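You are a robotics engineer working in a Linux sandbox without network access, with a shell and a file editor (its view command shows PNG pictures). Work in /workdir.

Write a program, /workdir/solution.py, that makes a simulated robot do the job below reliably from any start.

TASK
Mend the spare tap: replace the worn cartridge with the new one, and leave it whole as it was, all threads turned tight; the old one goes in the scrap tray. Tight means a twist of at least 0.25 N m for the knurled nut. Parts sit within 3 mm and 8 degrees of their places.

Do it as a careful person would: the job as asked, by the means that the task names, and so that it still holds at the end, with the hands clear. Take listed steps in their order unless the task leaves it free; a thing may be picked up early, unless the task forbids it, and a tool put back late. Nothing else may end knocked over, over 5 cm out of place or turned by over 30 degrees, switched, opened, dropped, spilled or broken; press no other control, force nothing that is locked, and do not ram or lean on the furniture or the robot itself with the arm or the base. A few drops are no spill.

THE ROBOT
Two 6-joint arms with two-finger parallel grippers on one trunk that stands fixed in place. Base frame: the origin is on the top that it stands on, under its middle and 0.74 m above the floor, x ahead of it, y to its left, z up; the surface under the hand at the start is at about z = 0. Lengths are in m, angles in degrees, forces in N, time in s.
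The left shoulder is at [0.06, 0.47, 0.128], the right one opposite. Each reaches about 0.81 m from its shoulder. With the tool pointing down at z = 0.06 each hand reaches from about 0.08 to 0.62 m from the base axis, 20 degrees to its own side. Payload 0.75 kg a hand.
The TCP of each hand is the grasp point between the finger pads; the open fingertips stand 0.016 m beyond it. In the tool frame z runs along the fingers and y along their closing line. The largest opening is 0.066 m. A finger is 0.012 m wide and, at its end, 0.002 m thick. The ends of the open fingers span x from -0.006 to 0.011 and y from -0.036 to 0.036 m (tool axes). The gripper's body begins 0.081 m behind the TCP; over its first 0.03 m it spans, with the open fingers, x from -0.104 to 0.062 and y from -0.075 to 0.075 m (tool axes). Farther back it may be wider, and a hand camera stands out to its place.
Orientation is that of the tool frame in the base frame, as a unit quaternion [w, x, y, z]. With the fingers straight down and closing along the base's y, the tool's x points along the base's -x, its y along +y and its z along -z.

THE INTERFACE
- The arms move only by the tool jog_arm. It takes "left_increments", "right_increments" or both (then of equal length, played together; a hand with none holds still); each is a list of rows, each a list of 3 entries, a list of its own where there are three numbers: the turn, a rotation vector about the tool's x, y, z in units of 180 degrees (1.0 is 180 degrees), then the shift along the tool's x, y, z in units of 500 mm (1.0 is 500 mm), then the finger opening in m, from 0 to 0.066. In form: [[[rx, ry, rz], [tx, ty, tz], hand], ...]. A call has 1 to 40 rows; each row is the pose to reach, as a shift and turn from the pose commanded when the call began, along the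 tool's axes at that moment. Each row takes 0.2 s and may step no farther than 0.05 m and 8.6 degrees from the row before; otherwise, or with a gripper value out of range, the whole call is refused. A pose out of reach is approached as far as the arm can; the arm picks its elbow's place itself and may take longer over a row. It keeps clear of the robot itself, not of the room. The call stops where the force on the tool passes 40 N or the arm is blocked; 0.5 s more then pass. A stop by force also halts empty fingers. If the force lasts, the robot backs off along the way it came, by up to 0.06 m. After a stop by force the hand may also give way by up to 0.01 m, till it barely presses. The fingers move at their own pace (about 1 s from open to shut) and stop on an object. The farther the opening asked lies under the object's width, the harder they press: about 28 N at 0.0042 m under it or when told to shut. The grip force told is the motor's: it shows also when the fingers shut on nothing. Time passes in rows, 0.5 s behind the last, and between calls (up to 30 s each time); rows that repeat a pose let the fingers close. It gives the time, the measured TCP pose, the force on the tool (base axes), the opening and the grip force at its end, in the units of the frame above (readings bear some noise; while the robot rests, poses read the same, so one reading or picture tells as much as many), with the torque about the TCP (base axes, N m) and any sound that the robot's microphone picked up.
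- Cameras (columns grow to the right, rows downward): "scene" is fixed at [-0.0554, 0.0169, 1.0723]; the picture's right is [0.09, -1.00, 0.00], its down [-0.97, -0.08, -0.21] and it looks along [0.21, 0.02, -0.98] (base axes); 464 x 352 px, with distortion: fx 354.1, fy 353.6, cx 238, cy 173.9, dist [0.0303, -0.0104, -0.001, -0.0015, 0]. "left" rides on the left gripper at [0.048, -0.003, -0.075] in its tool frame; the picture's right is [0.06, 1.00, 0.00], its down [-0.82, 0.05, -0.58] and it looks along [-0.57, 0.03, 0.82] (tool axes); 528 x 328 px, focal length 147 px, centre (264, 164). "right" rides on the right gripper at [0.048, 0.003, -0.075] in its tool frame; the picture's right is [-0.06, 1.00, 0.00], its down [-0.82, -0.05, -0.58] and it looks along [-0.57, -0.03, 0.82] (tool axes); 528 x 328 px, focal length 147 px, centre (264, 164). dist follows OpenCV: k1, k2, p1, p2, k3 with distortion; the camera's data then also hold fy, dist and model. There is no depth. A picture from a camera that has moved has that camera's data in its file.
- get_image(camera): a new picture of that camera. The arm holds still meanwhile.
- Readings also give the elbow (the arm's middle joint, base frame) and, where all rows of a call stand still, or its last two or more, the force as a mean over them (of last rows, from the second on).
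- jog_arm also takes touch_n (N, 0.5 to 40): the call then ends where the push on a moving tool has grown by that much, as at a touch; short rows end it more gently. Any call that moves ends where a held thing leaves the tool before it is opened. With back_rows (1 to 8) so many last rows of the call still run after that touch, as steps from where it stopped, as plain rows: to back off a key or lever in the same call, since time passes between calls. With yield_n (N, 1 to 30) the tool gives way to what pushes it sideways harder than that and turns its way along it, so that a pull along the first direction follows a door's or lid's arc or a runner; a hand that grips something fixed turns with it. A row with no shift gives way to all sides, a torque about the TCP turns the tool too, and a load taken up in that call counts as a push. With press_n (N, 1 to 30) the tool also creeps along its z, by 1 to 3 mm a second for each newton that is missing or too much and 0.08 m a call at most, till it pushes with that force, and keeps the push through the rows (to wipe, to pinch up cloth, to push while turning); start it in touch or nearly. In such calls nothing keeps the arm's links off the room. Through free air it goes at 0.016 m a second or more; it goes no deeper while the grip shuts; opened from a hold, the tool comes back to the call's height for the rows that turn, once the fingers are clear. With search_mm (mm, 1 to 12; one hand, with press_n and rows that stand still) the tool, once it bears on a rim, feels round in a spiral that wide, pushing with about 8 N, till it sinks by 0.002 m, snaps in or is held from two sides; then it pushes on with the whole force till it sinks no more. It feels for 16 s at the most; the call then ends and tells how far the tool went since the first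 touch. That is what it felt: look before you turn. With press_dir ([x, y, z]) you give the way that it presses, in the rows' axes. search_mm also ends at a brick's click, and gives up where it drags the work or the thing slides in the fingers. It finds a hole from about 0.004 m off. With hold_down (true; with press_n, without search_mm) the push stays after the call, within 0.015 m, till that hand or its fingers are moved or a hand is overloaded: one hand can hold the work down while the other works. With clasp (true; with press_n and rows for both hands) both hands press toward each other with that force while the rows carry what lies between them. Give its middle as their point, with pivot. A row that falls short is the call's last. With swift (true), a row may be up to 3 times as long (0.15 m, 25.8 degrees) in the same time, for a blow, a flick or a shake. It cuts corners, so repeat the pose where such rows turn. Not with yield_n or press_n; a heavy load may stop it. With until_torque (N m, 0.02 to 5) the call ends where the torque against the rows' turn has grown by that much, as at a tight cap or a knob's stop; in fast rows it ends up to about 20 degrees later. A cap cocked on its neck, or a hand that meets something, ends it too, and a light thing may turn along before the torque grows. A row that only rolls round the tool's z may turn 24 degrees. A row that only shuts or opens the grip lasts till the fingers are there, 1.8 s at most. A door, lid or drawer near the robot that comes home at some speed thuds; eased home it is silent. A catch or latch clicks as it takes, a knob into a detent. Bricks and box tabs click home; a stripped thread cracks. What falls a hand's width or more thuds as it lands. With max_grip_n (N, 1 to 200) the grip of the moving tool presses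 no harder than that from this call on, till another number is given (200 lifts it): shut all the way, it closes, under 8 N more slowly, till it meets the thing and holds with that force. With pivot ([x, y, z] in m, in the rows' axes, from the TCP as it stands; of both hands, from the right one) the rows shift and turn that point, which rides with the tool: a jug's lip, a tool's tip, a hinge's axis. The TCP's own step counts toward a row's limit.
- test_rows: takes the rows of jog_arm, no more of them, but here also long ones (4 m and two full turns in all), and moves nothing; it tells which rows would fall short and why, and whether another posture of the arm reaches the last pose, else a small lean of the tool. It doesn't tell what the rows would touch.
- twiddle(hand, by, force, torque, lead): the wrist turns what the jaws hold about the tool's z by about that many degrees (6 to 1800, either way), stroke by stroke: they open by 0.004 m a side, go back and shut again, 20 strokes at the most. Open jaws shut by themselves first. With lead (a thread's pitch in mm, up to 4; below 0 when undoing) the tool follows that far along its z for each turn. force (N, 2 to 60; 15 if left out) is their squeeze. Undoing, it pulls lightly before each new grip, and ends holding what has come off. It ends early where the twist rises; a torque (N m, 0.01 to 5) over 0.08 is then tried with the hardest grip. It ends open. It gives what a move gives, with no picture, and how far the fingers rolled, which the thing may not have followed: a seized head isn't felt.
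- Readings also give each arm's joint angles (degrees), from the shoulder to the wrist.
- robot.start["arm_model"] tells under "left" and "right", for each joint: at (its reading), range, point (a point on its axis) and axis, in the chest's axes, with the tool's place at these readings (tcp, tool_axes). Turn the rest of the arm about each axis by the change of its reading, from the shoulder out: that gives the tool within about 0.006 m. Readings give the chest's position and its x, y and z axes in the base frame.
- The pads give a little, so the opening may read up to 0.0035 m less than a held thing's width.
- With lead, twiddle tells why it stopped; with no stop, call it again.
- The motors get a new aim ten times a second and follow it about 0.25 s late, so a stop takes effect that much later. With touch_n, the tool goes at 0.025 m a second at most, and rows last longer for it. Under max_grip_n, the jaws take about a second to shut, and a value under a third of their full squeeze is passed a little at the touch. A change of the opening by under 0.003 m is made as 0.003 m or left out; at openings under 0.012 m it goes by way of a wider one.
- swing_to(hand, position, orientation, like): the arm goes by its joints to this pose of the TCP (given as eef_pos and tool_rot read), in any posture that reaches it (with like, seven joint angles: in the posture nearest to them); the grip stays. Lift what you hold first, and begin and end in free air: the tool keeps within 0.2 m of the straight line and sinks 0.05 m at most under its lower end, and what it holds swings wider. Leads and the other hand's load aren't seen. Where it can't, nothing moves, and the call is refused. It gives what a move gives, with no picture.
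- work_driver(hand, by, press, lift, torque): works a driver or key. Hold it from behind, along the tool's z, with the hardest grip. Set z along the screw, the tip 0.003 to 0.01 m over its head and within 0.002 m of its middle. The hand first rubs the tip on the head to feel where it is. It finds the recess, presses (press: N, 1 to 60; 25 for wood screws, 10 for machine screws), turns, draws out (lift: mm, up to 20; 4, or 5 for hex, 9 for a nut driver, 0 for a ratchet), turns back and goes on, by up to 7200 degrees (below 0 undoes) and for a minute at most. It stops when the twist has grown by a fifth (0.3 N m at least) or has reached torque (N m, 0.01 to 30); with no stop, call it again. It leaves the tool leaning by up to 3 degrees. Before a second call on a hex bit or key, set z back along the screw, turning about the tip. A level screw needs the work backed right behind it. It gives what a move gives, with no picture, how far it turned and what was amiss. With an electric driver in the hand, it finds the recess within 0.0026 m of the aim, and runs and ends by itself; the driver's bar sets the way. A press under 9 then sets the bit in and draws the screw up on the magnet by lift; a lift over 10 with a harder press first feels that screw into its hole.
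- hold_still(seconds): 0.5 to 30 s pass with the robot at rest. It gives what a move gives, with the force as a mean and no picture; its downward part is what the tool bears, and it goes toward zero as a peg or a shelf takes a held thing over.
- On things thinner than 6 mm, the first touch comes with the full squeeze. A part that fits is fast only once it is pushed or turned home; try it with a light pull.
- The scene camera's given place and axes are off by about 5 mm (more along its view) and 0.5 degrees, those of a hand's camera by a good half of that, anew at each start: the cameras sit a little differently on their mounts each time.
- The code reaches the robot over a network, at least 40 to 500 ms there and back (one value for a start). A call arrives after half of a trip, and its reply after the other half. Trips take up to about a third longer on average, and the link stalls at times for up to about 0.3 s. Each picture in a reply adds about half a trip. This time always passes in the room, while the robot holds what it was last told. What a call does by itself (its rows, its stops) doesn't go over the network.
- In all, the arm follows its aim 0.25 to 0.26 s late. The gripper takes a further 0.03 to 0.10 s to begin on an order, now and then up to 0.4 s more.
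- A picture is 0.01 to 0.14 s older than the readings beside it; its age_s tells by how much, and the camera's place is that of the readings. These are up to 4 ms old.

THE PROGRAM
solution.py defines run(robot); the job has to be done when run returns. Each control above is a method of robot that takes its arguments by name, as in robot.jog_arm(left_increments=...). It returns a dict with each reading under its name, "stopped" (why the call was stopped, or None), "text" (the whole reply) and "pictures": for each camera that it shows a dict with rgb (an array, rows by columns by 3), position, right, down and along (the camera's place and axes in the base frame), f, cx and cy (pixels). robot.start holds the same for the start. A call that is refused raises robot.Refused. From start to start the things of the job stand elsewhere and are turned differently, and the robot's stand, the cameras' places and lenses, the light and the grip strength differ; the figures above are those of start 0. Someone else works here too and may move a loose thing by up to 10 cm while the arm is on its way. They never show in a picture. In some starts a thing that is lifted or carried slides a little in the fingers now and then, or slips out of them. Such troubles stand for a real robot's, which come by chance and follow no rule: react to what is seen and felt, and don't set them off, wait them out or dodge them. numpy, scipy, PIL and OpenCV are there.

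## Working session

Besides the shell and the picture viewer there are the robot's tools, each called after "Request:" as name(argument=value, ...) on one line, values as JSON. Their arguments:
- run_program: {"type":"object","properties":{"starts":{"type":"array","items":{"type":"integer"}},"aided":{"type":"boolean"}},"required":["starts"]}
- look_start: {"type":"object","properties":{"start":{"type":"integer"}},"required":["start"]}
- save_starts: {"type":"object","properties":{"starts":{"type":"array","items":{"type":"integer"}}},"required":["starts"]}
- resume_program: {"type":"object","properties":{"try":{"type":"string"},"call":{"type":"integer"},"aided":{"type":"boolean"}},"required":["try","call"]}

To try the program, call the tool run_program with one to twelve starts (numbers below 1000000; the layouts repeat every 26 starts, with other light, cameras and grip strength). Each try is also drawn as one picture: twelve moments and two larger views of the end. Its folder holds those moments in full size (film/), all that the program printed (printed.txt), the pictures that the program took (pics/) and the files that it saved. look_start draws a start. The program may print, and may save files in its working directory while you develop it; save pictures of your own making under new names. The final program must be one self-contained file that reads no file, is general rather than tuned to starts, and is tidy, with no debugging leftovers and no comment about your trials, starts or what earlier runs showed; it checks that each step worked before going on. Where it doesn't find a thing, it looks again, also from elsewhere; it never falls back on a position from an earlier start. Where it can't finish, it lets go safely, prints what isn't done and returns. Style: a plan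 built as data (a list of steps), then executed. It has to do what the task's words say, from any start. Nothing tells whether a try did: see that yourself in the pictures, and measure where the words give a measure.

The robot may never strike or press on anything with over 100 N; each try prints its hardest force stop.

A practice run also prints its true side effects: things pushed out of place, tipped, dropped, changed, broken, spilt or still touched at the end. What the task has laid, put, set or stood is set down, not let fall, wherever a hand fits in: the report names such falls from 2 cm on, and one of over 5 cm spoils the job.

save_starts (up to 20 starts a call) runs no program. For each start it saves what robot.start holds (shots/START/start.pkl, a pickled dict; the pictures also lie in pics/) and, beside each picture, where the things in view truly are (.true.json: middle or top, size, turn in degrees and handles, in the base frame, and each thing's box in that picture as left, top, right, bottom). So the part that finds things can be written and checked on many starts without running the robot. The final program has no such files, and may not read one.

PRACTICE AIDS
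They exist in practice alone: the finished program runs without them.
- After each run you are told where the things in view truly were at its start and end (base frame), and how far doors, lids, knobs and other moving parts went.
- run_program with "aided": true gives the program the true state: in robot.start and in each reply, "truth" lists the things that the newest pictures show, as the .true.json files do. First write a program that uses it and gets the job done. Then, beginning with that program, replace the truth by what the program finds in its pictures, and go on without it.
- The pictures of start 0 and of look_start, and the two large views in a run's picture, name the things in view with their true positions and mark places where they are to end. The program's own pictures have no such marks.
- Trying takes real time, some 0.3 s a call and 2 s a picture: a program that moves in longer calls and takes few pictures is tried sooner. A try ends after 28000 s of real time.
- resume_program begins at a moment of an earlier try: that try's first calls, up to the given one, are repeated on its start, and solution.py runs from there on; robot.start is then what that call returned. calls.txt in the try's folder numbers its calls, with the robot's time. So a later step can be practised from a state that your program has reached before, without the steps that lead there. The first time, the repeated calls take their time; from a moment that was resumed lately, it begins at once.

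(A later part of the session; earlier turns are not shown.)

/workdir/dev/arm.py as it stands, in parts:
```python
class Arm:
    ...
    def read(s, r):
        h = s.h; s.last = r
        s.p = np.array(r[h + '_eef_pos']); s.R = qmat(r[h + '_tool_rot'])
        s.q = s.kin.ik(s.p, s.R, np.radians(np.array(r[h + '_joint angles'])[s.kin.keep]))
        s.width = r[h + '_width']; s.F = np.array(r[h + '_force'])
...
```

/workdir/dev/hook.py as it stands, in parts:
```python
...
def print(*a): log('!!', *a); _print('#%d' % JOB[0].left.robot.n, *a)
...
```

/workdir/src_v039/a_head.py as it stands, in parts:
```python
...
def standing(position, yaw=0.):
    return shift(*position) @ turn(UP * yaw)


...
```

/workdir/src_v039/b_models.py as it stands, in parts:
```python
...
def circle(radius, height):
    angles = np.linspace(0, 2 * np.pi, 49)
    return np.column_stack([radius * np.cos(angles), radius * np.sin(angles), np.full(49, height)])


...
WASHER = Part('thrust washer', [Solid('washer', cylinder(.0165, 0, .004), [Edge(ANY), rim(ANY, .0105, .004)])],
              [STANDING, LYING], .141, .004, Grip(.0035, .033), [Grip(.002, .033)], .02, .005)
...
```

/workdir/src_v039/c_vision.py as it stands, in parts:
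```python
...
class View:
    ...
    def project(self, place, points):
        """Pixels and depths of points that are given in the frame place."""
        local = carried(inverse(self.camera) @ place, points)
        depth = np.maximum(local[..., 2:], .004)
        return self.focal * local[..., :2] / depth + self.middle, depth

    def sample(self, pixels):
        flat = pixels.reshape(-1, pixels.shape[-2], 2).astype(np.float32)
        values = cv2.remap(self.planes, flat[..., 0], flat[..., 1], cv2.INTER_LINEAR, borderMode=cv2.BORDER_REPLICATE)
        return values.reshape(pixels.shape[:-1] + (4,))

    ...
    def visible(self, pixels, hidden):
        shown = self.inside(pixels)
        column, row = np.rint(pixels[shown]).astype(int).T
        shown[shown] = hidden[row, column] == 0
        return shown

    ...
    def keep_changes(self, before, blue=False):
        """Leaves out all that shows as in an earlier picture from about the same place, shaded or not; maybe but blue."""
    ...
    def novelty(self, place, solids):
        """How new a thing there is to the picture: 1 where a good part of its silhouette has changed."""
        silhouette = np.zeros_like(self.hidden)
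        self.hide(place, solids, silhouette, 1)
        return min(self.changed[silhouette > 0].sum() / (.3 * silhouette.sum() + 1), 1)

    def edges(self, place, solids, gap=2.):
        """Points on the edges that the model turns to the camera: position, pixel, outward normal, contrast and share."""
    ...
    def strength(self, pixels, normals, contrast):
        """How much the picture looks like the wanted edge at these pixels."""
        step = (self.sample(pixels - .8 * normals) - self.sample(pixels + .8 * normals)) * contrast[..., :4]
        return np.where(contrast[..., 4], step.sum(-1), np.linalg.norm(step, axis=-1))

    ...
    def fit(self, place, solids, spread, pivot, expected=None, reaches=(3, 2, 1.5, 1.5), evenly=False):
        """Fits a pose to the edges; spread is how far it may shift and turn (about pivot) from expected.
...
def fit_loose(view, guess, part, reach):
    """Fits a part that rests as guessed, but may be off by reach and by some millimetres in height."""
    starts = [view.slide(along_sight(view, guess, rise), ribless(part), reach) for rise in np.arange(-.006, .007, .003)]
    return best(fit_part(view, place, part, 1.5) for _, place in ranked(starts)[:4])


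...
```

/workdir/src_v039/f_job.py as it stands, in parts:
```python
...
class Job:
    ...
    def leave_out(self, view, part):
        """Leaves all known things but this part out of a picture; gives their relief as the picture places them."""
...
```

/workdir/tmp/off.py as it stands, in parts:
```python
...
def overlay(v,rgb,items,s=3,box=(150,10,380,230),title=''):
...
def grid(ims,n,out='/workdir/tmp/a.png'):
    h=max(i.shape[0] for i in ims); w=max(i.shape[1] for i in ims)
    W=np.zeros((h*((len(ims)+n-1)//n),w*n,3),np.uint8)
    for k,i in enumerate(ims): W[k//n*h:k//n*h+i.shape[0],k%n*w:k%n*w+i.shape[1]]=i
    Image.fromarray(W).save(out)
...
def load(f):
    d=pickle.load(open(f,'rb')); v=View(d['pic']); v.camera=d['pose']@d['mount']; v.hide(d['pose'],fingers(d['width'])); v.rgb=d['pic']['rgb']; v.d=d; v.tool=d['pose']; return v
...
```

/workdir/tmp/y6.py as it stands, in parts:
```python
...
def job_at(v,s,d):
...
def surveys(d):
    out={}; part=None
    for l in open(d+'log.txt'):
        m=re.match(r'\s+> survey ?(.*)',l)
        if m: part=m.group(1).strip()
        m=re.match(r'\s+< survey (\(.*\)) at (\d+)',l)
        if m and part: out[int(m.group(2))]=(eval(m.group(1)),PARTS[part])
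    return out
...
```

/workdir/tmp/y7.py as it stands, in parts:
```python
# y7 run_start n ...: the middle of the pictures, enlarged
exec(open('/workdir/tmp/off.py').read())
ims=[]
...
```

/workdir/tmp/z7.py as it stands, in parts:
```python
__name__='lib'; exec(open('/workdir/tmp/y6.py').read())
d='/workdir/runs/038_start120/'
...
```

```bash
cd /workdir; W=190 ./lv 039_start119 washer 314 450; echo; W=190 ./lv 039_start128 worn 391 452 | head -30; cat tmp/y6.py; cat tmp/off.py
```

```text
!! DROP thrust washer [256 -200 242]
!! take off the thrust washer: the thrust washer has left the fingers
 #318 look washer [240, -150, 22] y-102 t0
 < survey (0.22, -0.1) at 318
 likely thrust washer 6 spots 0.2s: 0.41 [251 -155 36] t90; 0.40 [236 -154 16] t0; 0.39 [251 -156 23] t90; 0.12 [284 -354 -0] t0; 0.00 [276 -327 -1] t0
 #321 look washer [240, -150, 22] y-102 t0
 < survey (0.22, -0.3) at 321
 likely thrust washer 3 spots 0.1s: 0.50 [243 -137 -0] t0; 0.44 [242 -152 35] t89; 0.43 [245 -146 16] t0; 0.41 [240 -145 23] t89; 0.39 [249 -147 30] t90
 #324 look washer [240, -150, 22] y-102 t0
 < survey (0.34, -0.1) at 324
 likely thrust washer 6 spots 0.3s: 0.39 [249 -144 30] t92; 0.34 [245 -142 13] t90; 0.31 [244 -156 36] t90; 0.29 [241 -149 16] t0; 0.23 [247 -170 -0] t0
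 #327 look washer [240, -150, 22] y-102 t0
 < survey (0.34, -0.3) at 327
 likely thrust washer 1 spots 0.1s: 0.14 [308 -325 23] t90; 0.14 [303 -319 18] t89; 0.10 [301 -319 13] t90; 0.10 [307 -307 9] t0; 0.00 [303 -312 13] t90
 #330 look washer [240, -150, 22] y-102 t0
 < survey (0.1, -0.1) at 330
 likely thrust washer 5 spots 0.2s: 0.54 [65 174 -0] t0; 0.48 [75 167 23] t90; 0.47 [75 173 23] t91; 0.42 [73 160 23] t90; 0.42 [70 162 22] t91
 #333 look 
 < survey (0.1, -0.3) at 333
 likely thrust washer 1 spots 0.0s: 0.00 [311 -326 -1] t0; 0.00 [310 -340 13] t90; 0.00 [299 -359 13] t90; 0.00 [301 -333 13] t90; 0.00 [301 -333 13] t90
 #338 look washer [240, -150, 22] y-102 t0
 < survey (0.22, 0.1) at 338
 likely thrust washer 1 spots 0.0s: 0.00 [79 143 -1] t0; 0.00 [89 141 13] t90; 0.00 [71 150 13] t90; 0.00 [71 150 13] t90; 0.00 [76 154 13] t90
 #341 look 
 < survey (0.34, 0.1) at 341
 likely thrust washer 1 spots 0.0s: 0.00 [472 253 -1] t0; 0.00 [457 239 13] t90; 0.00 [457 252 13] t90; 0.00 [437 254 13] t90; 0.00 [460 237 13] t90
 #344 look 
 < survey (0.1, 0.1) at 344
 likely thrust washer 2 spots 0.1s: 0.51 [56 153 18] t91; 0.49 [58 151 23] t91; 0.43 [55 149 23] t90; 0.41 [38 149 3] t0; 0.00 [49 150 13] t90
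 #347 look washer [240, -150, 22] y-102 t0
 < survey (0.22, 0.3) at 347
 likely thrust washer 1 spots 0.0s: 0.00 [214 268 -1] t0; 0.00 [221 270 13] t90; 0.00 [217 260 13] t90; 0.00 [215 276 13] t90; 0.00 [213 256 13] t90
 #350 look 
 < survey (0.34, 0.3) at 350
 likely thrust washer 0 spots 0.0s:
 #353 look washer [240, -150, 22] y-102 t0
 < survey (0.1, 0.3) at 353
 likely thrust washer 2 spots 0.0s: 0.47 [207 260 4] t0; 0.00 [224 283 -1] t0; 0.00 [197 278 13] t90; 0.00 [197 278 13] t90; 0.00 [197 278 13] t90
 #358 look washer [240, -150, 22] y-102 t0
 likely thrust washer 2 spots 0.4s: 0.45 [241 -152 26] t0; 0.36 [239 -149 9] t0; 0.35 [251 -156 23] t90; 0.34 [251 -156 18] t91; 0.32 [240 -163 23] t90
 fit_loose 0.38 [237 -154 21]
 fit_loose 0.39 [237 -155 10]
 fit_loose 0.38 [251 -161 23]
 fit_loose 0.00 [247 -160 21]
 fit_loose 0.00 [258 -170 17]
 fit_loose 0.00 [251 -152 28]
 < find_loose None
 #363 look washer [240, -150, 22] y-102 t0
 likely thrust washer 1 spots 0.2s: 0.56 [70 133 23] t90; 0.54 [69 133 23] t90; 0.47 [67 144 -0] t1; 0.42 [56 135 23] t91; 0.35 [58 156 18] t93
 fit_loose 0.37 [66 161 20]
 fit_loose 0.41 [67 154 26]
 fit_loose 0.35 [61 165 4]
 fit_loose 0.42 [71 159 23]
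 fit_loose 0.42 [68 162 21]
 < find_loose None
 > take_hanging right thrust washer
 #368 look washer [240, -150, 22] y-102 t0
 fit_hanging 0.27 [216 -76 141]
 < take_hanging False
!! take off the thrust washer: the thrust washer is not to be seen
 #371 look washer [240, -150, 22] y-102 t0
 < survey (0.22, -0.1) at 371
 likely thrust washer 7 spots 0.3s: 0.43 [237 -153 21] t0; 0.40 [236 -155 9] t0; 0.35 [252 -154 30] t90; 0.30 [253 -156 13] t90; 0.17 [246 -172 18] t90
 #374 look washer [240, -150, 22] y-102 t0
 < survey (0.22, -0.3) at 374
 likely thrust washer 6 spots 0.2s: 0.36 [243 -139 4] t0; 0.36 [245 -146 16] t0; 0.32 [348 -564 18] t89; 0.24 [338 -516 18] t90; 0.16 [348 -555 23] t90
 #377 look washer [240, -150, 22] y-102 t0
 < survey (0.34, -0.1) at 377
 likely thrust washer 6 spots 0.4s: 0.33 [243 -156 31] t90; 0.31 [237 -151 -1] t0; 0.31 [243 -153 31] t91; 0.29 [240 -159 18] t89; 0.25 [250 -161 36] t90
 #380 look washer [240, -150, 22] y-102 t0
 < survey (0.34, -0.3) at 380
 likely thrust washer 7 spots 0.4s: 0.51 [320 -521 13] t91; 0.39 [388 -541 18] t91; 0.35 [388 -537 23] t90; 0.29 [413 -545 18] t91; 0.28 [320 -522 8] t0
 #383 look washer [240, -150, 22] y-102 t0
 < survey (0.1, -0.1) at 383
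 likely thrust washer 4 spots 0.1s: 0.26 [254 -165 31] t90; 0.00 [244 -169 -1] t0; 0.00 [242 -162 16] t0; 0.00 [171 -52 -1] t0; 0.00 [170 -53 16] t0
 #386 look 
 < survey (0.1, -0.3) at 386
 likely thrust washer 1 spots 0.0s: 0.00 [306 -326 -1] t0; 0.00 [306 -340 13] t90; 0.00 [313 -328 13] t90; 0.00 [301 -333 13] t90; 0.00 [301 -333 13] t90
 #391 look washer [240, -150, 22] y-102 t0
 < survey (0.22, 0.1) at 391
 likely thrust washer 3 spots 0.1s: 0.16 [194 120 23] t91; 0.00 [214 234 -1] t0; 0.00 [201 124 -1] t0; 0.00 [87 142 -1] t0; 0.00 [222 232 13] t90
 #394 look 
 < survey (0.34, 0.1) at 394
 likely thrust washer 2 spots 0.1s: 0.00 [220 -154 -1] t0; 0.00 [228 -153 16] t0; 0.00 [224 -140 31] t90; 0.00 [221 -148 13] t90; 0.00 [249 -157 31] t90
 #397 look 
 < survey (0.1, 0.1) at 397
 likely thrust washer 2 spots 0.1s: 0.58 [49 149 13] t91; 0.57 [48 150 8] t0; 0.53 [51 150 13] t90; 0.42 [46 151 13] t90; 0.00 [44 138 13] t90
 #400 look 
 likely thrust washer 1 spots 0.2s: 0.43 [60 155 13] t92; 0.41 [72 143 -0] t0; 0.41 [60 155 13] t88; 0.25 [53 137 23] t91; 0.22 [53 137 23] t90
 fit_loose 0.54 [45 143 10]
 fit_loose 0.58 [43 152 -8]
 fit_loose 0.40 [43 146 10]
 fit_loose 0.00 [49 156 20]
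 fit_loose 0.00 [59 135 20]
 < find_loose 0.43 [60 155 13] t92; 0.37 [72 143 -0] t0; 0.35 [60 155 13] t88; 0.13 [53 137 23] t91; 0.11 [53 137 23] t90
 #403 look washer [240, -150, 22] y-102 t0
 < survey (0.22, 0.3) at 403
 likely thrust washer 3 spots 0.1s: 0.46 [221 268 23] t90; 0.44 [222 269 18] t90; 0.33 [206 268 -0] t0; 0.00 [196 235 -1] t0; 0.00 [225 292 -1] t0
 #406 look 
 < survey (0.34, 0.3) at 406
 likely thrust washer 1 spots 0.0s: 0.00 [330 117 -1] t0; 0.00 [347 117 13] t90; 0.00 [333 129 13] t90; 0.00 [339 105 13] t90; 0.00 [351 113 13] t90
 #409 look washer [240, -150, 22] y-102 t0
 < survey (0.1, 0.3) at 409
 likely thrust washer 5 spots 0.1s: 0.38 [207 259 -0] t0; 0.30 [70 294 8] t0; 0.25 [65 299 23] t90; 0.00 [16 227 -1] t0; 0.00 [37 306 -1] t0
 #414 look washer [240, -150, 22] y-102 t0
 likely thrust washer 1 spots 0.2s: 0.31 [347 -521 13] t90; 0.28 [344 -522 18] t91; 0.27 [346 -550 23] t90; 0.19 [337 -549 -0] t0
 fit_loose 0.30 [355 -533 9]
 fit_loose 0.20 [365 -535 24]
 fit_loose 0.23 [370 -539 17]
 fit_loose 0.27 [351 -533 -9]
 < find_loose None
 #417 look washer [240, -150, 22] y-102 t0
 likely thrust washer 2 spots 0.4s: 0.46 [240 -151 22] t1; 0.41 [251 -156 18] t91; 0.37 [232 -162 13] t90; 0.37 [234 -163 23] t90; 0.36 [239 -150 9] t0
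 fit_loose 0.41 [237 -153 20]
 fit_loose 0.33 [252 -152 21]
 fit_loose 0.30 [247 -164 19]
 fit_loose 0.00 [261 -172 26]
 fit_loose 0.40 [237 -154 13]
 fit_loose 0.00 [256 -171 10]
 < find_loose None
 #420 look washer [240, -150, 22] y-102 t0
 likely thrust washer 1 spots 0.2s: 0.55 [375 -593 23] t89; 0.39 [344 -539 18] t88; 0.25 [327 -584 23] t92; 0.23 [370 -554 13] t90; 0.18 [376 -582 3] t0
 fit_loose 0.00 [347 -581 29]
 fit_loose 0.26 [335 -517 18]
 fit_loose 0.19 [335 -567 24]
 fit_loose 0.00 [356 -559 10]
 fit_loose 0.17 [360 -561 8]
 < find_loose None
 #423 look washer [240, -150, 22] y-102 t0
 likely thrust washer 1 spots 0.2s: 0.46 [414 -543 23] t90; 0.44 [417 -544 13] t90; 0.31 [417 -555 13] t91; 0.23 [414 -554 18] t89; 0.23 [407 -563 -1] t1
 fit_loose 0.24 [416 -540 20]
 fit_loose 0.17 [421 -551 7]
 fit_loose 0.29 [414 -542 19]
 fit_loose 0.26 [442 -583 11]
 fit_loose 0.33 [386 -581 -9]
 < find_loose None
 > take_hanging right thrust washer
 #426 look washer [240, -150, 22] y-102 t0
 fit_hanging 0.27 [210 -72 154]
 < take_hanging False
 < choose (Grasp(stage=2, yaw=0, pitch=0, grip=Grip(height=0.002, width=0.033)), 0)
 #431 look washer [240, -150, 22] y-102 t0
 fit_loose 0.45 [59 148 13]
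 fit_loose 0.35 [59 149 -2]
 fit_loose 0.41 [57 151 10]
 fit_loose 0.56 [48 138 26]
 fit_loose 0.52 [50 141 26]
 > take left thrust washer
!! take off the thrust washer: the fingers did not get the thrust washer

!! DROP worn cartridge [215 -100 238]
!! put the worn cartridge in the scrap tray: the worn cartridge has left the fingers
 #395 look
 > take_hanging right worn cartridge
 #398 look worn [259, -14, 149] y-27 t80
 fit_hanging 0.40 [252 -38 118]
 < take_hanging False
 #401 look
 < survey (0.22, -0.1) at 401
 likely worn cartridge 10 spots 1.1s: 0.35 [282 94 21] t90; 0.26 [307 79 12] t90; 0.26 [282 -203 33] t0; 0.24 [296 -240 22] t90; 0.23 [277 68 33] t0
 #404 look worn [259, -14, 149] y-27 t80
 < survey (0.1, -0.1) at 404
 likely worn cartridge 4 spots 0.4s: 0.00 [301 -248 34] t0; 0.00 [197 -2 51] t0; 0.00 [119 -1 34] t0; 0.00 [195 -1 34] t0; 0.00 [300 -256 12] t90
 #407 look
 < survey (0.34, -0.1) at 407
 likely worn cartridge 7 spots 1.2s: 0.21 [275 -232 16] t90; 0.21 [294 -226 17] t90; 0.20 [283 -207 11] t90; 0.20 [283 -205 39] t1; 0.19 [336 -252 44] t0
 #410 look
 < survey (0.22, -0.3) at 410
 likely worn cartridge 4 spots 0.4s: 0.19 [334 -269 44] t0; 0.17 [347 -256 34] t0; 0.00 [312 -252 34] t0; 0.00 [314 -190 34] t0; 0.00 [327 -285 12] t90
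 #415 look
 < survey (0.22, 0.1) at 415
 likely worn cartridge 3 spots 0.5s: 0.30 [142 -140 22] t90; 0.26 [132 -139 17] t90; 0.26 [155 -142 12] t90; 0.22 [152 -151 12] t90; 0.00 [153 -153 34] t0
 #420 look
 < survey (0.1, -0.3) at 420
 likely worn cartridge 7 spots 0.6s: 0.32 [323 -460 22] t91; 0.29 [193 -197 34] t0; 0.28 [204 -553 11] t90; 0.26 [206 -524 22] t90; 0.26 [217 -557 16] t90
 #425 look
 < survey (0.1, 0.1) at 425
 likely worn cartridge 1 spots 0.1s: 0.24 [107 297 43] t0; 0.00 [96 316 12] t90; 0.00 [94 316 12] t90
 #430 look
 < survey (0.34, -0.3) at 430
# y6 SCALE run_start n n ...: pictures; outlooks with their masks
exec(open('/workdir/tmp/jb.py').read())
N=dict(PARTS,loose=LOOSE_NUT)
def unpack(b):
    b=np.unpackbits(b)
    if len(b)>90000: return b[:TABLE[...,0].size].reshape(TABLE.shape[:2]).astype(bool)
    out=np.zeros(TABLE.shape[:2],bool); out[:194,20:420]=b[:194*400].reshape(194,400); return out
def job_at(v,s,d):
    job=Job(Rob(s)); st=v.d['state']
    for k in 'tap leaflet places resting failures'.split(): setattr(job,k,st[k])
    job.mounted=[N[n] for n in st['mounted']]; job.main=getattr(job,st['main'])
    job.bare=unpack(st['bare'])
    for h in 'left','right':
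        a=getattr(job,h); a.__dict__.update(st[h]); a.part=N.get(a.part)
    for o,(pic,camera,hidden) in pickle.load(open(d+'before.pkl','rb')).items():
        b=View(pic); b.camera=camera; b.hidden=hidden; b.rgb=pic['rgb']; job.before[o]=b
    return job
def surveys(d):
    out={}; part=None
    for l in open(d+'log.txt'):
        m=re.match(r'\s+> survey ?(.*)',l)
        if m: part=m.group(1).strip()
        m=re.match(r'\s+< survey (\(.*\)) at (\d+)',l)
        if m and part: out[int(m.group(2))]=(eval(m.group(1)),PARTS[part])
    return out
def masked(d,n):
    v=load(d+'v%03d.pkl'%n); job=job_at(v,int(d.split('start')[1][:-1]),d); o,part=surveys(d)[n]
    job.leave_out(v,part); v.keep_changes(job.before[o],part is NEW); return v,job,o,part
def shown(v,title='',s=1,name=None):
    im=((v.rgb/255.)**.7*255); im=np.where(v.hidden[...,None]>0,im*.6+[0,0,50],im).astype(np.uint8)[:220]; im=cv2.resize(im,None,fx=s,fy=s,interpolation=cv2.INTER_CUBIC)
    for t in v.d['truth'] or []:
        if t['name']==name and 'centre' in t: cv2.circle(im,tuple(np.rint(v.project(np.eye(4),[t['centre']])[0][0]*s).astype(int)),int(22*s),(0,255,0),1)
    cv2.putText(im,title,(3,14),0,.5,(0,255,255),1); return im
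if __name__=='__main__':
  ims=[]; s=float(sys.argv[1])
  for a in sys.argv[2:]:
    if '_' in a: d='/workdir/runs/%s/'%a.replace('_','_start'); S=surveys(d); continue
    n=int(a)
    if n in S: v,job,o,part=masked(d,n); ims.append(shown(v,a,s,part.name))
    else: v=load(d+'v%03d.pkl'%n); v.hidden[:]=0; ims.append(shown(v,a,s))
  grid(ims,int(1700/528/s))
import sys, pickle, glob, json, time
from PIL import Image
for _f in sorted(glob.glob('/workdir/src/*.py')): exec(open(_f).read())
np.set_printoptions(precision=2,suppress=True,linewidth=220,floatmode='fixed',sign=' ')
def qpose(rd,h):
    q=rd[h+'_tool_rot']; return pose(Rotation.from_quat([q[1],q[2],q[3],q[0]]).as_matrix(),rd[h+'_eef_pos'])
def overlay(v,rgb,items,s=3,box=(150,10,380,230),title=''):
    im=((rgb/255.)**.7*255).astype(np.uint8); im=cv2.resize(im,None,fx=s,fy=s,interpolation=cv2.INTER_CUBIC)
    for place,solids in items:
      P,px,nr,ct,_=v.edges(place,solids)
      if not len(P): continue
      ms,ws=v.nearest_edge(px,nr,ct,1.5)
      for q,m,w in zip(px,ms,ws):
        c=(0,255,0) if w>.25 and abs(m)<.5 else (255,255,0) if w>.25 and abs(m)<1 else (255,0,255)
        cv2.circle(im,tuple(np.round(((q+.5)*s-.5)*8).astype(int)),7,c,-1,cv2.LINE_AA,3)
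    im=np.ascontiguousarray(im[box[1]*s:box[3]*s,box[0]*s:box[2]*s]); cv2.putText(im,title,(3,14),0,.5,(0,255,255),1); return im
def grid(ims,n,out='/workdir/tmp/a.png'):
    h=max(i.shape[0] for i in ims); w=max(i.shape[1] for i in ims)
    W=np.zeros((h*((len(ims)+n-1)//n),w*n,3),np.uint8)
    for k,i in enumerate(ims): W[k//n*h:k//n*h+i.shape[0],k%n*w:k%n*w+i.shape[1]]=i
    Image.fromarray(W).save(out)
def start_truth(s):
    T={}
    for f in glob.glob(f'/workdir/shots/{s%26}/pics/*.true.json'):
        for t in json.load(open(f))['things']:
            if 'centre' in t: T[t['name']]=t
    y=T['spare tap']['yaw']+90; a=np.array(T['spare tap']['centre'][:2])+.03*np.array([np.cos(np.radians(y)),np.sin(np.radians(y))])
    P={k:standing([*t['centre'][:2],0],t.get('yaw',0)+90) for k,t in T.items()}; P['tap']=standing([*a,0],y); return P
def load(f):
    d=pickle.load(open(f,'rb')); v=View(d['pic']); v.camera=d['pose']@d['mount']; v.hide(d['pose'],fingers(d['width'])); v.rgb=d['pic']['rgb']; v.d=d; v.tool=d['pose']; return v
def looks(run,s): return sorted(glob.glob(f'/workdir/runs/{run:03d}_start{s}/v*.pkl'))
```

```bash
cd /workdir; export OMP_NUM_THREADS=1 OPENBLAS_NUM_THREADS=1; cat > tmp/y8.py <<'E'
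exec(open('/workdir/tmp/off.py').read())
ims=[]
for a in sys.argv[1:]:
    if '_' in a: d='/workdir/runs/%s/'%a.split(':')[0].replace('_','_start'); name=a.split(':')[1]; continue
    v=load(d+'v%03d.pkl'%int(a)); t=next((t for t in v.d['truth'] or [] if name in t['name'] and 'centre' in t),None)
    p=v.project(np.eye(4),[t['centre']])[0][0] if t else np.array([264,120]); half=45; x=int(np.clip(p[0],half,528-half)); y=int(np.clip(p[1],half,328-half))
    ims.append(overlay(v,v.rgb,[],4,(x-half,y-half,x+half,y+half),d[-4:-1]+':'+a))
grid(ims,4)
E
python3 tmp/y8.py 039_119:washer 318 358 039_120:washer 593 596 039_118:washer 526 039_126:ring 207 039_128:worn 398 401; ./lv 039_start118 washer 500 560 | cut -c1-200 | head -40
```

```text
!! take off the thrust washer: the thrust washer was hemmed in
 > take_hanging right thrust washer
 #505 look washer [228, -142, 2] y-109 t0
 fit_hanging 0.26 [226 -38 139]
 < take_hanging False
 #508 look washer [228, -142, 2] y-109 t0
 < survey (0.22, -0.1) at 508
 likely thrust washer 7 spots 0.3s: 0.86 [225 -138 -1] t0; 0.79 [227 -136 15] t0; 0.57 [240 -137 13] t90; 0.55 [233 -147 13] t90; 0.54 [239 -141 30] t90
 #511 look washer [228, -142, 2] y-109 t0
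 likely thrust washer 2 spots 0.4s: 0.88 [227 -135 2] t0; 0.53 [227 -138 15] t0; 0.50 [215 -133 13] t89; 0.50 [215 -133 18] t91; 0.45 [216 -136 31] t90
 fit_loose 0.86 [225 -139 -5]
 fit_loose 0.85 [227 -137 7]
 fit_loose 0.49 [237 -137 16]
 fit_loose 0.37 [218 -132 12]
 fit_loose 0.00 [241 -128 31]
 fit_loose 0.49 [239 -134 33]
 < find_loose 0.87 [227 -135 2] t0; 0.69 [227 -138 15] t0; 0.49 [215 -133 13] t89; 0.47 [216 -136 31] t90; 0.44 [215 -133 18] t91
 < choose (Grasp(stage=0, yaw=-90, pitch=0, grip=Grip(height=0.0035, width=0.033)), 1)
 #514 look washer [228, -142, 2] y-109 t0
 fit_loose 0.82 [226 -138 -3]
 fit_loose 0.64 [227 -135 2]
 fit_loose 0.29 [213 -127 7]
 fit_loose 0.27 [217 -133 34]
 fit_loose 0.27 [219 -125 15]
 > take right thrust washer
!! take off the thrust washer: the fingers did not get the thrust washer
 > take_hanging right thrust washer
 #531 look washer [228, -142, 2] y-109 t0
 fit_hanging 0.28 [226 -38 139]
 < take_hanging False
 #534 look washer [228, -142, 2] y-109 t0
 < survey (0.22, -0.1) at 534
 likely thrust washer 6 spots 0.2s: 0.90 [225 -138 -1] t0; 0.81 [227 -135 16] t0; 0.62 [240 -136 18] t90; 0.55 [242 -133 36] t90; 0.50 [239 -140 41] t90
 #537 look washer [228, -142, 2] y-109 t0
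 likely thrust washer 2 spots 0.4s: 0.94 [227 -135 2] t1; 0.53 [227 -138 15] t0; 0.46 [238 -133 18] t89; 0.46 [238 -133 18] t91; 0.43 [240 -140 23] t91
 fit_loose 0.90 [226 -137 3]
 fit_loose 0.89 [226 -137 7]
 fit_loose 0.47 [215 -130 18]
 fit_loose 0.42 [219 -131 15]
 fit_loose 0.61 [238 -136 17]Traceback (most recent call last):
  File "/workdir/tmp/y8.py", line 5, in <module>
    v=load(d+'v%03d.pkl'%int(a)); t=next((t for t in v.d['truth'] or [] if name in t['name'] and 'centre' in t),None)
  File "<string>", line 30, in load
FileNotFoundError: [Errno 2] No such file or directory: '/workdir/runs/039_start118/v526.pkl'
```

```bash
cd /workdir; export OMP_NUM_THREADS=1 OPENBLAS_NUM_THREADS=1; python3 tmp/y8.py 039_119:washer 318 358 039_120:washer 593 596 039_118:washer 511 514 039_128:worn 398 404; ./lg 039_start118 washer 514 549 | grep " r \[" | cut -c1-130; W=170 ./lv 039_start126 ring,dome 203 272 | head -40
```

```text
 #515 754s r [227.6 -137.3 42.3] yaw -90.3 lean [-0.5 0.1] F [-0.1, 0.3, 1.7] Tz -0.01 w 52.9 g 0.1
 #516 755s r [226.9 -138.6 34.6] yaw -90.3 lean [-0.1 -0.1] F [0.1, 0.6, 1.9] Tz -0.05 w 52.9 g 0.0
 #517 756s r [227.0 -138.7 31.8] yaw -90.2 lean [-0.1 -0.1] F [-1.3, -0.9, 4.5] Tz -0.04 w 52.7 g 0.1
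 #518 757s r [227.3 -139.1 30.4] yaw -90.3 lean [-0.1 0.2] F [-0.6, -2.6, 8.3] Tz -0.09 w 52.7 g 0.1
 #519 758s r [227.3 -139.2 30.2] yaw -90.3 lean [-0.1 0.2] F [-1.9, -4.2, 8.2] Tz -0.12 w 52.7 g 0.1
 #520 759s r [227.2 -139.2 30.1] yaw -90.3 lean [-0.1 0.2] F [-0.5, -2.1, 3.0] Tz -0.06 w 52.9 g 0.1
 #521 761s r [225.8 -140.2 28.3] yaw -89.7 lean [0.3 -0.2] F [-2.0, -1.5, -0.1] Tz 0.03 w 0.0 g 25.5
 #522 763s r [225.8 -140.1 28.3] yaw -89.7 lean [0.3 -0.2] F [-1.0, -1.6, 0.2] Tz 0.03 w 52.9 g 0.2
 #523 764s r [225.0 -142.4 29.1] yaw -89.7 lean [1.1 -0.5] F [-0.4, -1.0, -1.6] Tz 0.04 w 52.9 g 0.0
 #524 765s r [224.9 -142.2 34.0] yaw -89.7 lean [1.5 -0.8] F [0.3, 0.5, -2.8] Tz 0.04 w 52.9 g 0.0
 #525 766s r [226.1 -140.2 40.6] yaw -89.7 lean [1.5 -0.8] F [0.4, 0.4, -2.8] Tz 0.02 w 52.9 g 0.0
 #526 767s r [225.3 -140.8 48.0] yaw -89.8 lean [1.5 -0.8] F [0.3, 0.5, -2.1] Tz 0.02 w 52.9 g 0.1
 #527 768s r [225.6 -140.6 54.5] yaw -89.8 lean [1.5 -0.8] F [0.0, 0.4, -2.4] Tz 0.01 w 52.9 g 0.1
 #528 769s r [225.5 -139.8 78.4] yaw -89.8 lean [0.3 -0.4] F [0.4, 0.4, -2.3] Tz 0.04 w 52.9 g 0.1
 #529 773s r [226.4 -40.6 248.0] yaw -22.5 lean [-0.8 0.6] F [-1.4, -4.7, -2.8] Tz 0.0 w 52.9 g 0.0
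 #530 774s r [227.1 -38.1 233.3] yaw -22.2 lean [-0.4 0.4] F [0.4, 0.5, 1.2] Tz -0.02 w 52.9 g 0.0
 #532 777s r [299.6 -99.4 279.8] yaw -0.5 lean [0.2 -11.6] F [-3.1, -3.7, -2.9] Tz -0.04 w 65.9 g 0.1
 #533 778s r [300.1 -98.9 272.9] yaw 0.1 lean [0.0 -15.4] F [-0.7, -0.3, 0.9] Tz -0.05 w 65.9 g 0.1
 #535 783s r [225.3 -137.3 233.4] yaw 89.2 lean [1.2 -0.7] F [1.7, 4.2, 0.9] Tz 0.0 w 65.9 g 0.0
 #536 784s r [225.3 -137.3 130.5] yaw 89.3 lean [-1.2 0.6] F [0.2, -0.1, 1.4] Tz 0.01 w 65.9 g 0.0
 #538 788s r [228.1 -135.1 236.1] yaw 45.5 lean [0.3 -0.0] F [-1.8, -3.5, -1.8] Tz 0.05 w 52.9 g 0.0
 #539 797s r [229.8 -131.5 52.7] yaw 45.0 lean [-0.6 0.1] F [0.2, -0.7, 1.3] Tz 0.03 w 52.9 g 0.1 {'touch_n': 12}
 #541 799s r [229.0 -133.1 40.6] yaw 44.6 lean [-0.2 -0.1] F [1.0, -0.5, 0.4] Tz 0.01 w 52.9 g 0.0
 #542 800s r [229.1 -133.6 36.1] yaw 45.2 lean [-0.1 -0.0] F [-1.2, -1.9, 11.3] Tz 0.06 w 52.9 g 0.0
 #543 801s r [228.3 -135.6 36.3] yaw 44.8 lean [0.5 -0.2] F [1.6, 1.2, -0.3] Tz -0.05 w 52.9 g 0.1
 #544 802s r [227.2 -137.9 37.5] yaw 44.8 lean [1.4 -0.6] F [0.7, 0.6, -2.3] Tz -0.03 w 52.9 g 0.0
 #545 803s r [228.2 -135.3 43.9] yaw 44.8 lean [1.5 -0.6] F [0.0, 0.3, -3.1] Tz 0.0 w 52.9 g 0.0
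 #546 804s r [228.6 -134.3 50.0] yaw 44.8 lean [1.5 -0.6] F [1.4, 0.2, -2.7] Tz -0.02 w 52.9 g 0.1
 #547 805s r [229.2 -133.3 57.8] yaw 44.9 lean [1.5 -0.6] F [0.7, 0.8, -2.4] Tz -0.01 w 52.9 g 0.1
 #548 807s r [228.3 -134.0 85.7] yaw 45.5 lean [-0.2 0.1] F [-0.1, 1.2, -1.9] Tz 0.02 w 52.9 g 0.1
 #549 811s r [229.8 -40.9 250.1] yaw -22.6 lean [-1.0 0.3] F [-1.6, -5.3, -2.1] Tz 0.0 w 52.9 g 0.0
!! DROP limiter ring [264 -212 238]
!! take off the limiter ring: the limiter ring has left the fingers
 #207 look ring [251, -165, 51] y-83 t5
 < survey (0.22, -0.3) at 207
 likely limiter ring 13 spots 0.2s: 0.38 [179 -266 21] t90; 0.34 [359 -351 11] t0; 0.31 [224 -147 6] t0; 0.29 [227 -156 28] t0; 0.28 [171 -268 0] t0
 #210 look 
 < survey (0.34, -0.3) at 210
 likely limiter ring 9 spots 0.2s: 0.37 [415 -525 11] t90; 0.36 [414 -532 11] t90; 0.34 [413 -536 1] t0; 0.32 [363 -358 11] t0; 0.30 [456 -455 21] t90
 #213 look ring [251, -165, 51] y-83 t5
 < survey (0.22, -0.1) at 213
 likely limiter ring 11 spots 0.4s: 0.59 [178 -291 11] t90; 0.40 [180 -284 21] t90; 0.39 [186 -290 11] t90; 0.38 [154 -203 11] t90; 0.38 [174 -300 11] t89
 #216 look 
 likely limiter ring 1 spots 0.2s: 0.48 [180 -295 11] t90; 0.48 [170 -301 21] t90; 0.37 [176 -295 0] t0; 0.35 [176 -301 11] t90; 0.33 [165 -303 11] t89
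 fit_loose 0.38 [173 -299 5]
 fit_loose 0.30 [177 -296 21]
 fit_loose 0.31 [171 -303 -2]
 fit_loose 0.25 [169 -297 14]
 fit_loose 0.31 [146 -290 14]
 < find_loose 0.42 [180 -295 11] t90; 0.39 [170 -301 21] t90; 0.33 [176 -295 0] t0; 0.30 [176 -301 11] t90; 0.25 [165 -303 11] t89
 #219 look ring [251, -165, 51] y-83 t5
 < survey (0.34, -0.1) at 219
 likely limiter ring 5 spots 0.2s: 0.40 [255 -123 21] t90; 0.38 [257 -120 38] t90; 0.35 [359 -346 16] t90; 0.35 [370 -348 1] t0; 0.23 [361 -351 21] t90
 #222 look 
 < survey (0.1, -0.3) at 222
 likely limiter ring 5 spots 0.1s: 0.36 [358 -345 21] t90; 0.33 [297 -429 16] t90; 0.29 [359 -356 6] t0; 0.24 [2 -426 11] t90; 0.00 [2 -428 1] t0
 #225 look ring [251, -165, 51] y-83 t5
 < survey (0.1, -0.1) at 225
 likely limiter ring 16 spots 0.3s: 0.56 [184 -207 11] t90; 0.51 [165 -309 11] t90; 0.50 [170 -297 16] t90; 0.41 [169 -305 6] t0; 0.33 [188 -207 16] t90
 #230 look ring [251, -165, 51] y-83 t5
 < survey (0.22, 0.1) at 230
 likely limiter ring 4 spots 0.1s: 0.00 [147 147 1] t0; 0.00 [242 -136 1] t0; 0.00 [253 205 1] t0; 0.00 [244 -124 18] t0; 0.00 [146 139 11] t90
 #233 look ring [251, -165, 51] y-83 t5
 < survey (0.34, 0.1) at 233
 likely limiter ring 1 spots 0.0s: 0.00 [282 302 1] t0; 0.00 [285 300 11] t90; 0.00 [303 301 11] t90; 0.00 [272 254 11] t90; 0.00 [272 254 11] t90
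 #236 look ring [251, -165, 51] y-83 t5
 < survey (0.1, 0.1) at 236
 likely limiter ring 2 spots 0.0s: 0.30 [111 149 21] t90; 0.00 [251 195 1] t0; 0.00 [108 151 1] t0; 0.00 [98 142 11] t90; 0.00 [256 206 11] t90
 #239 look ring [251, -165, 51] y-83 t5
 < survey (0.22, 0.3) at 239
 likely limiter ring 3 spots 0.1s: 0.28 [224 147 11] t0; 0.26 [240 141 16] t90; 0.26 [212 113 11] t90; 0.00 [318 125 1] t0; 0.00 [204 115 11] t90
```

View /workdir/tmp/a.png

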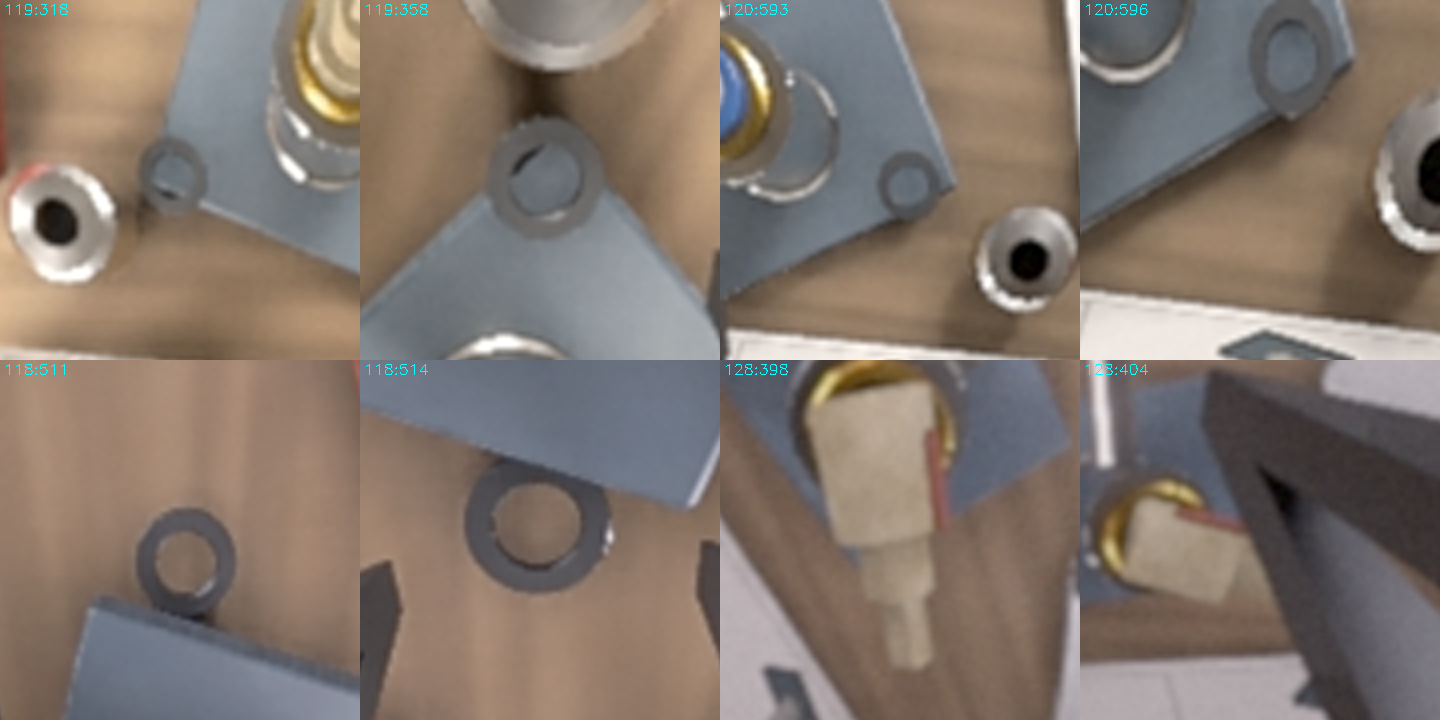

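```bash
cd /workdir; export OMP_NUM_THREADS=1 OPENBLAS_NUM_THREADS=1; cat > tmp/k6.py <<'E'
__name__='lib'; exec(open('/workdir/tmp/y6.py').read())
for d,ns in ('039_start119',(318,321,324,358,417)),('039_start120',(593,596,622)):
    d='/workdir/runs/%s/'%d; S=surveys(d)
    for n in ns:
        v=load(d+'v%03d.pkl'%n); t=next(t for t in v.d['truth'] if 'washer' in t['name']); P=standing(np.array(t['centre'])-[0,0,.002])
        f0=fit_loose(v,P,WASHER,.02); P=f0.pose
        raw=v.fit(P,WASHER.solids,[.003,.003,.002,3,3,5],P[:3,3],evenly=True).support
        tints=v.sample(v.project(P,circle(.0135,.002))[0]); out=v.sample(v.project(P,circle(.005,.002))[0])
        pts,px,nr,ct,_=v.edges(P,WASHER.solids); st=np.max([v.strength(px+nr*k,nr,ct) for k in (-.5,0,.5)],0)
        job=job_at(v,int(d.split('start')[1][:-1]),d); job.leave_out(v,WASHER); f1=fit_loose(v,P,WASHER,.003); hid=1-v.visible(px,v.hidden).mean()
        s=''
        if n in S:
            v.keep_changes(job.before[S[n][0]]); s='chg %.2f nov %.2f hid %.2f'%(fit_loose(v,P,WASHER,.003).support,v.novelty(P,WASHER.solids),1-v.visible(px,v.hidden).mean())
        print(n,'free %.2f raw %.2f left %.2f hid %.2f'%(f0.support,raw,f1.support,hid),s,'tint',np.median(tints,0),'plate',np.median(out,0),'str',np.percentile(st,[10,50,90]))
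E
python3 tmp/k6.py
```

```text
318 free 0.77 raw 0.77 left 0.48 hid 0.49 chg 0.38 nov 0.46 hid 0.68 tint [-0.04  0.02  0.01  0.52] plate [ 0.07 -0.04 -0.03  0.57] str [ 0.21  0.33  0.44]
321 free 0.75 raw 0.74 left 0.46 hid 0.58 chg 0.46 nov 0.43 hid 0.58 tint [-0.02  0.01  0.01  0.50] plate [ 0.06 -0.04 -0.03  0.58] str [ 0.28  0.37  0.47]
324 free 0.31 raw 0.32 left 0.29 hid 0.73 chg 0.29 nov 1.00 hid 0.75 tint [-0.17  0.09  0.08  0.38] plate [-0.03  0.02  0.01  0.47] str [ 0.06  0.35  0.71]
358 free 0.66 raw 0.65 left 0.49 hid 0.36  tint [-0.03  0.02  0.01  0.51] plate [ 0.07 -0.04 -0.03  0.55] str [ 0.18  0.30  0.59]
417 free 0.58 raw 0.57 left 0.49 hid 0.33  tint [-0.03  0.02  0.01  0.49] plate [ 0.06 -0.04 -0.02  0.53] str [ 0.18  0.29  0.47]
593 free 0.87 raw 0.87 left 0.69 hid 0.30 chg 0.00 nov 0.18 hid 0.79 tint [ 0.03 -0.01 -0.02  0.46] plate [ 0.10 -0.05 -0.05  0.55] str [ 0.28  0.37  0.43]
596 free 0.64 raw 0.65 left 0.53 hid 0.35 chg 0.48 nov 0.80 hid 0.45 tint [ 0.01  0.00 -0.01  0.47] plate [ 0.10 -0.05 -0.05  0.54] str [ 0.18  0.29  0.39]
622 free 0.84 raw 0.82 left 0.68 hid 0.30 chg 0.47 nov 0.33 hid 0.57 tint [ 0.03 -0.01 -0.02  0.43] plate [ 0.11 -0.06 -0.05  0.55] str [ 0.31  0.46  0.55]
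```

```bash
cd /workdir; W=150 ./lv 039_start117 washer 691 900 | grep -v "likely\|fit_loose\|survey" | head -60; W=150 ./lv 039_start117 dome,ring 1250 1500 | grep -v "likely\|fit_loose\|survey" | head -70
```

```text
!! put on the thrust washer: the mixer handle has left the fingers
 #694 look washer [552, -348, 2] y-127 t0
 #697 look washer [552, -348, 2] y-127 t0
 #700 look washer [552, -348, 2] y-127 t0
 < find_loose None
 #703 look washer [552, -348, 2] y-127 t0
 #706 look 
 #709 look 
 #712 look washer [552, -348, 2] y-127 t0
 #717 look washer [552, -348, 2] y-127 t0
 #720 look washer [552, -348, 2] y-127 t0
 #723 look washer [552, -348, 2] y-127 t0
 #726 look washer [552, -348, 2] y-127 t0
 #729 look washer [552, -348, 2] y-127 t0
 #732 look washer [552, -348, 2] y-127 t0
 #735 look washer [552, -348, 2] y-127 t0
 < find_loose 0.51 [122 136 13] t92; 0.49 [123 136 13] t88; 0.43 [114 143 13] t90; 0.15 [134 123 -1] t0
 #740 look washer [552, -348, 2] y-127 t0
 < find_loose 0.68 [547 -351 3] t1; 0.41 [545 -351 13] t90; 0.37 [545 -351 13] t93; 0.36 [536 -342 13] t93; 0.29 [545 -351 18] t91
 < choose (Grasp(stage=0, yaw=-45, pitch=0, grip=Grip(height=0.0035, width=0.033)), 0)
 #743 look washer [552, -348, 2] y-127 t0
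 > take right thrust washer
 #758 look washer [550, -350, 2] y-129 t0
 fit_held 0.50 [-0 -0 17]
 > aim right thrust washer
 #762 look washer [221, -49, 217] y-81 t3
 fit_held 0.42 [0 -1 17]
 #770 look washer [220, -52, 172] y-81 t4
 fit_held 0.60 [-0 -1 17]
 > seat right thrust washer
 < seat False
 > aim right thrust washer
 #786 look washer [222, -48, 217] y-84 t21
 fit_held 0.39 [-0 -1 17]
 #796 look washer [219, -50, 172] y-85 t22
 fit_held 0.46 [-2 -1 16]
 > seat right thrust washer
 < seat False
 > aim right thrust washer
 #811 look washer [219, -47, 214] y-84 t12
 fit_held 0.46 [-1 -1 16]
 #821 look washer [219, -53, 174] y-84 t12
 fit_held 0.50 [-1 -1 16]
 > seat right thrust washer
 < seat False
 > aim right thrust washer
 #837 look washer [218, -48, 215] y-85 t15
 fit_held 0.47 [-1 -1 16]
 #846 look washer [220, -50, 175] y-85 t14
 fit_held 0.43 [-1 -1 16]
 > seat right thrust washer
 < seat False
 > aim right thrust washer
 #861 look washer [220, -48, 219] y-85 t14
 fit_held 0.46 [-1 -1 16]
 #871 look washer [219, -52, 172] y-85 t14
 fit_held 0.50 [-1 -1 16]
 > seat right thrust washer
 < seat False
 > park right
 #1256 look 
 fit_held 0.23 [2 -0 16]
 > seat right dome cover
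 < seat True
 > release right
 > is_seated right dome cover
 #1289 look ring [222, -50, 152] y-73 t0
 #1290 look ring [222, -50, 152] y-73 t0
 #1291 look ring [222, -50, 152] y-73 t0
 #1292 look ring [222, -50, 152] y-73 t0
 #1293 look ring [222, -50, 152] y-73 t0
 #1294 look ring [222, -50, 152] y-73 t0
 < is_seated False
!! put on the dome cover: the dome cover is not on its seat
 > take_hanging right dome cover
 #1295 look ring [222, -50, 152] y-73 t0
 fit_hanging 0.85 [229 -57 113]
 > pull right dome cover
 > take right dome cover
 #1310 look ring [222, -50, 152] y-73 t0
 fit_held 0.29 [0 0 30]
 < take_hanging True
 > aim right dome cover
 #1320 look 
 fit_held 0.24 [0 0 30]
 #1330 look 
 fit_held 0.21 [-0 0 30]
 > seat right dome cover
 < seat False
 > aim right dome cover
 #1354 look 
 fit_held 0.20 [0 0 30]
 #1363 look 
 fit_held 0.20 [0 0 30]
 > seat right dome cover
 < seat False
 > aim right dome cover
 #1375 look 
 fit_held 0.36 [0 -0 30]
 #1386 look 
 fit_held 0.47 [0 -1 30]
 > seat right dome cover
 < seat False
 > aim right dome cover
 #1409 look 
 fit_held 0.56 [0 -1 30]
 #1419 look 
 fit_held 0.54 [1 -1 30]
 > seat right dome cover
 < seat False
 > aim right dome cover
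 #1444 look 
 fit_held 0.61 [1 -1 30]
 #1453 look 
 fit_held 0.58 [1 -2 30]
 > seat right dome cover
 < seat False
 > park right
 > parking right right
 < parking 0.0s (array([264.0, -192.0, 0]), 0, 0, 0)
 > set_down right
 #1469 look 
 fit_held 0.57 [1 -2 30]
 > release right
!! put on the dome cover: the dome cover does not go on
 #1490 look ring [224, -51, 152] y-74 t0
 #1493 look 
 < find_loose 0.76 [262 -194 28] t2; 0.61 [237 -191 23] t91; 0.60 [262 -194 24] t178; 0.51 [264 -190 29] t91; 0.50 [266 -193 22] t92
 < choose (Grasp(stage=0, yaw=0, pitch=0, grip=Grip(height=0.021, width=0.053)), 0)
 #1496 look 
```

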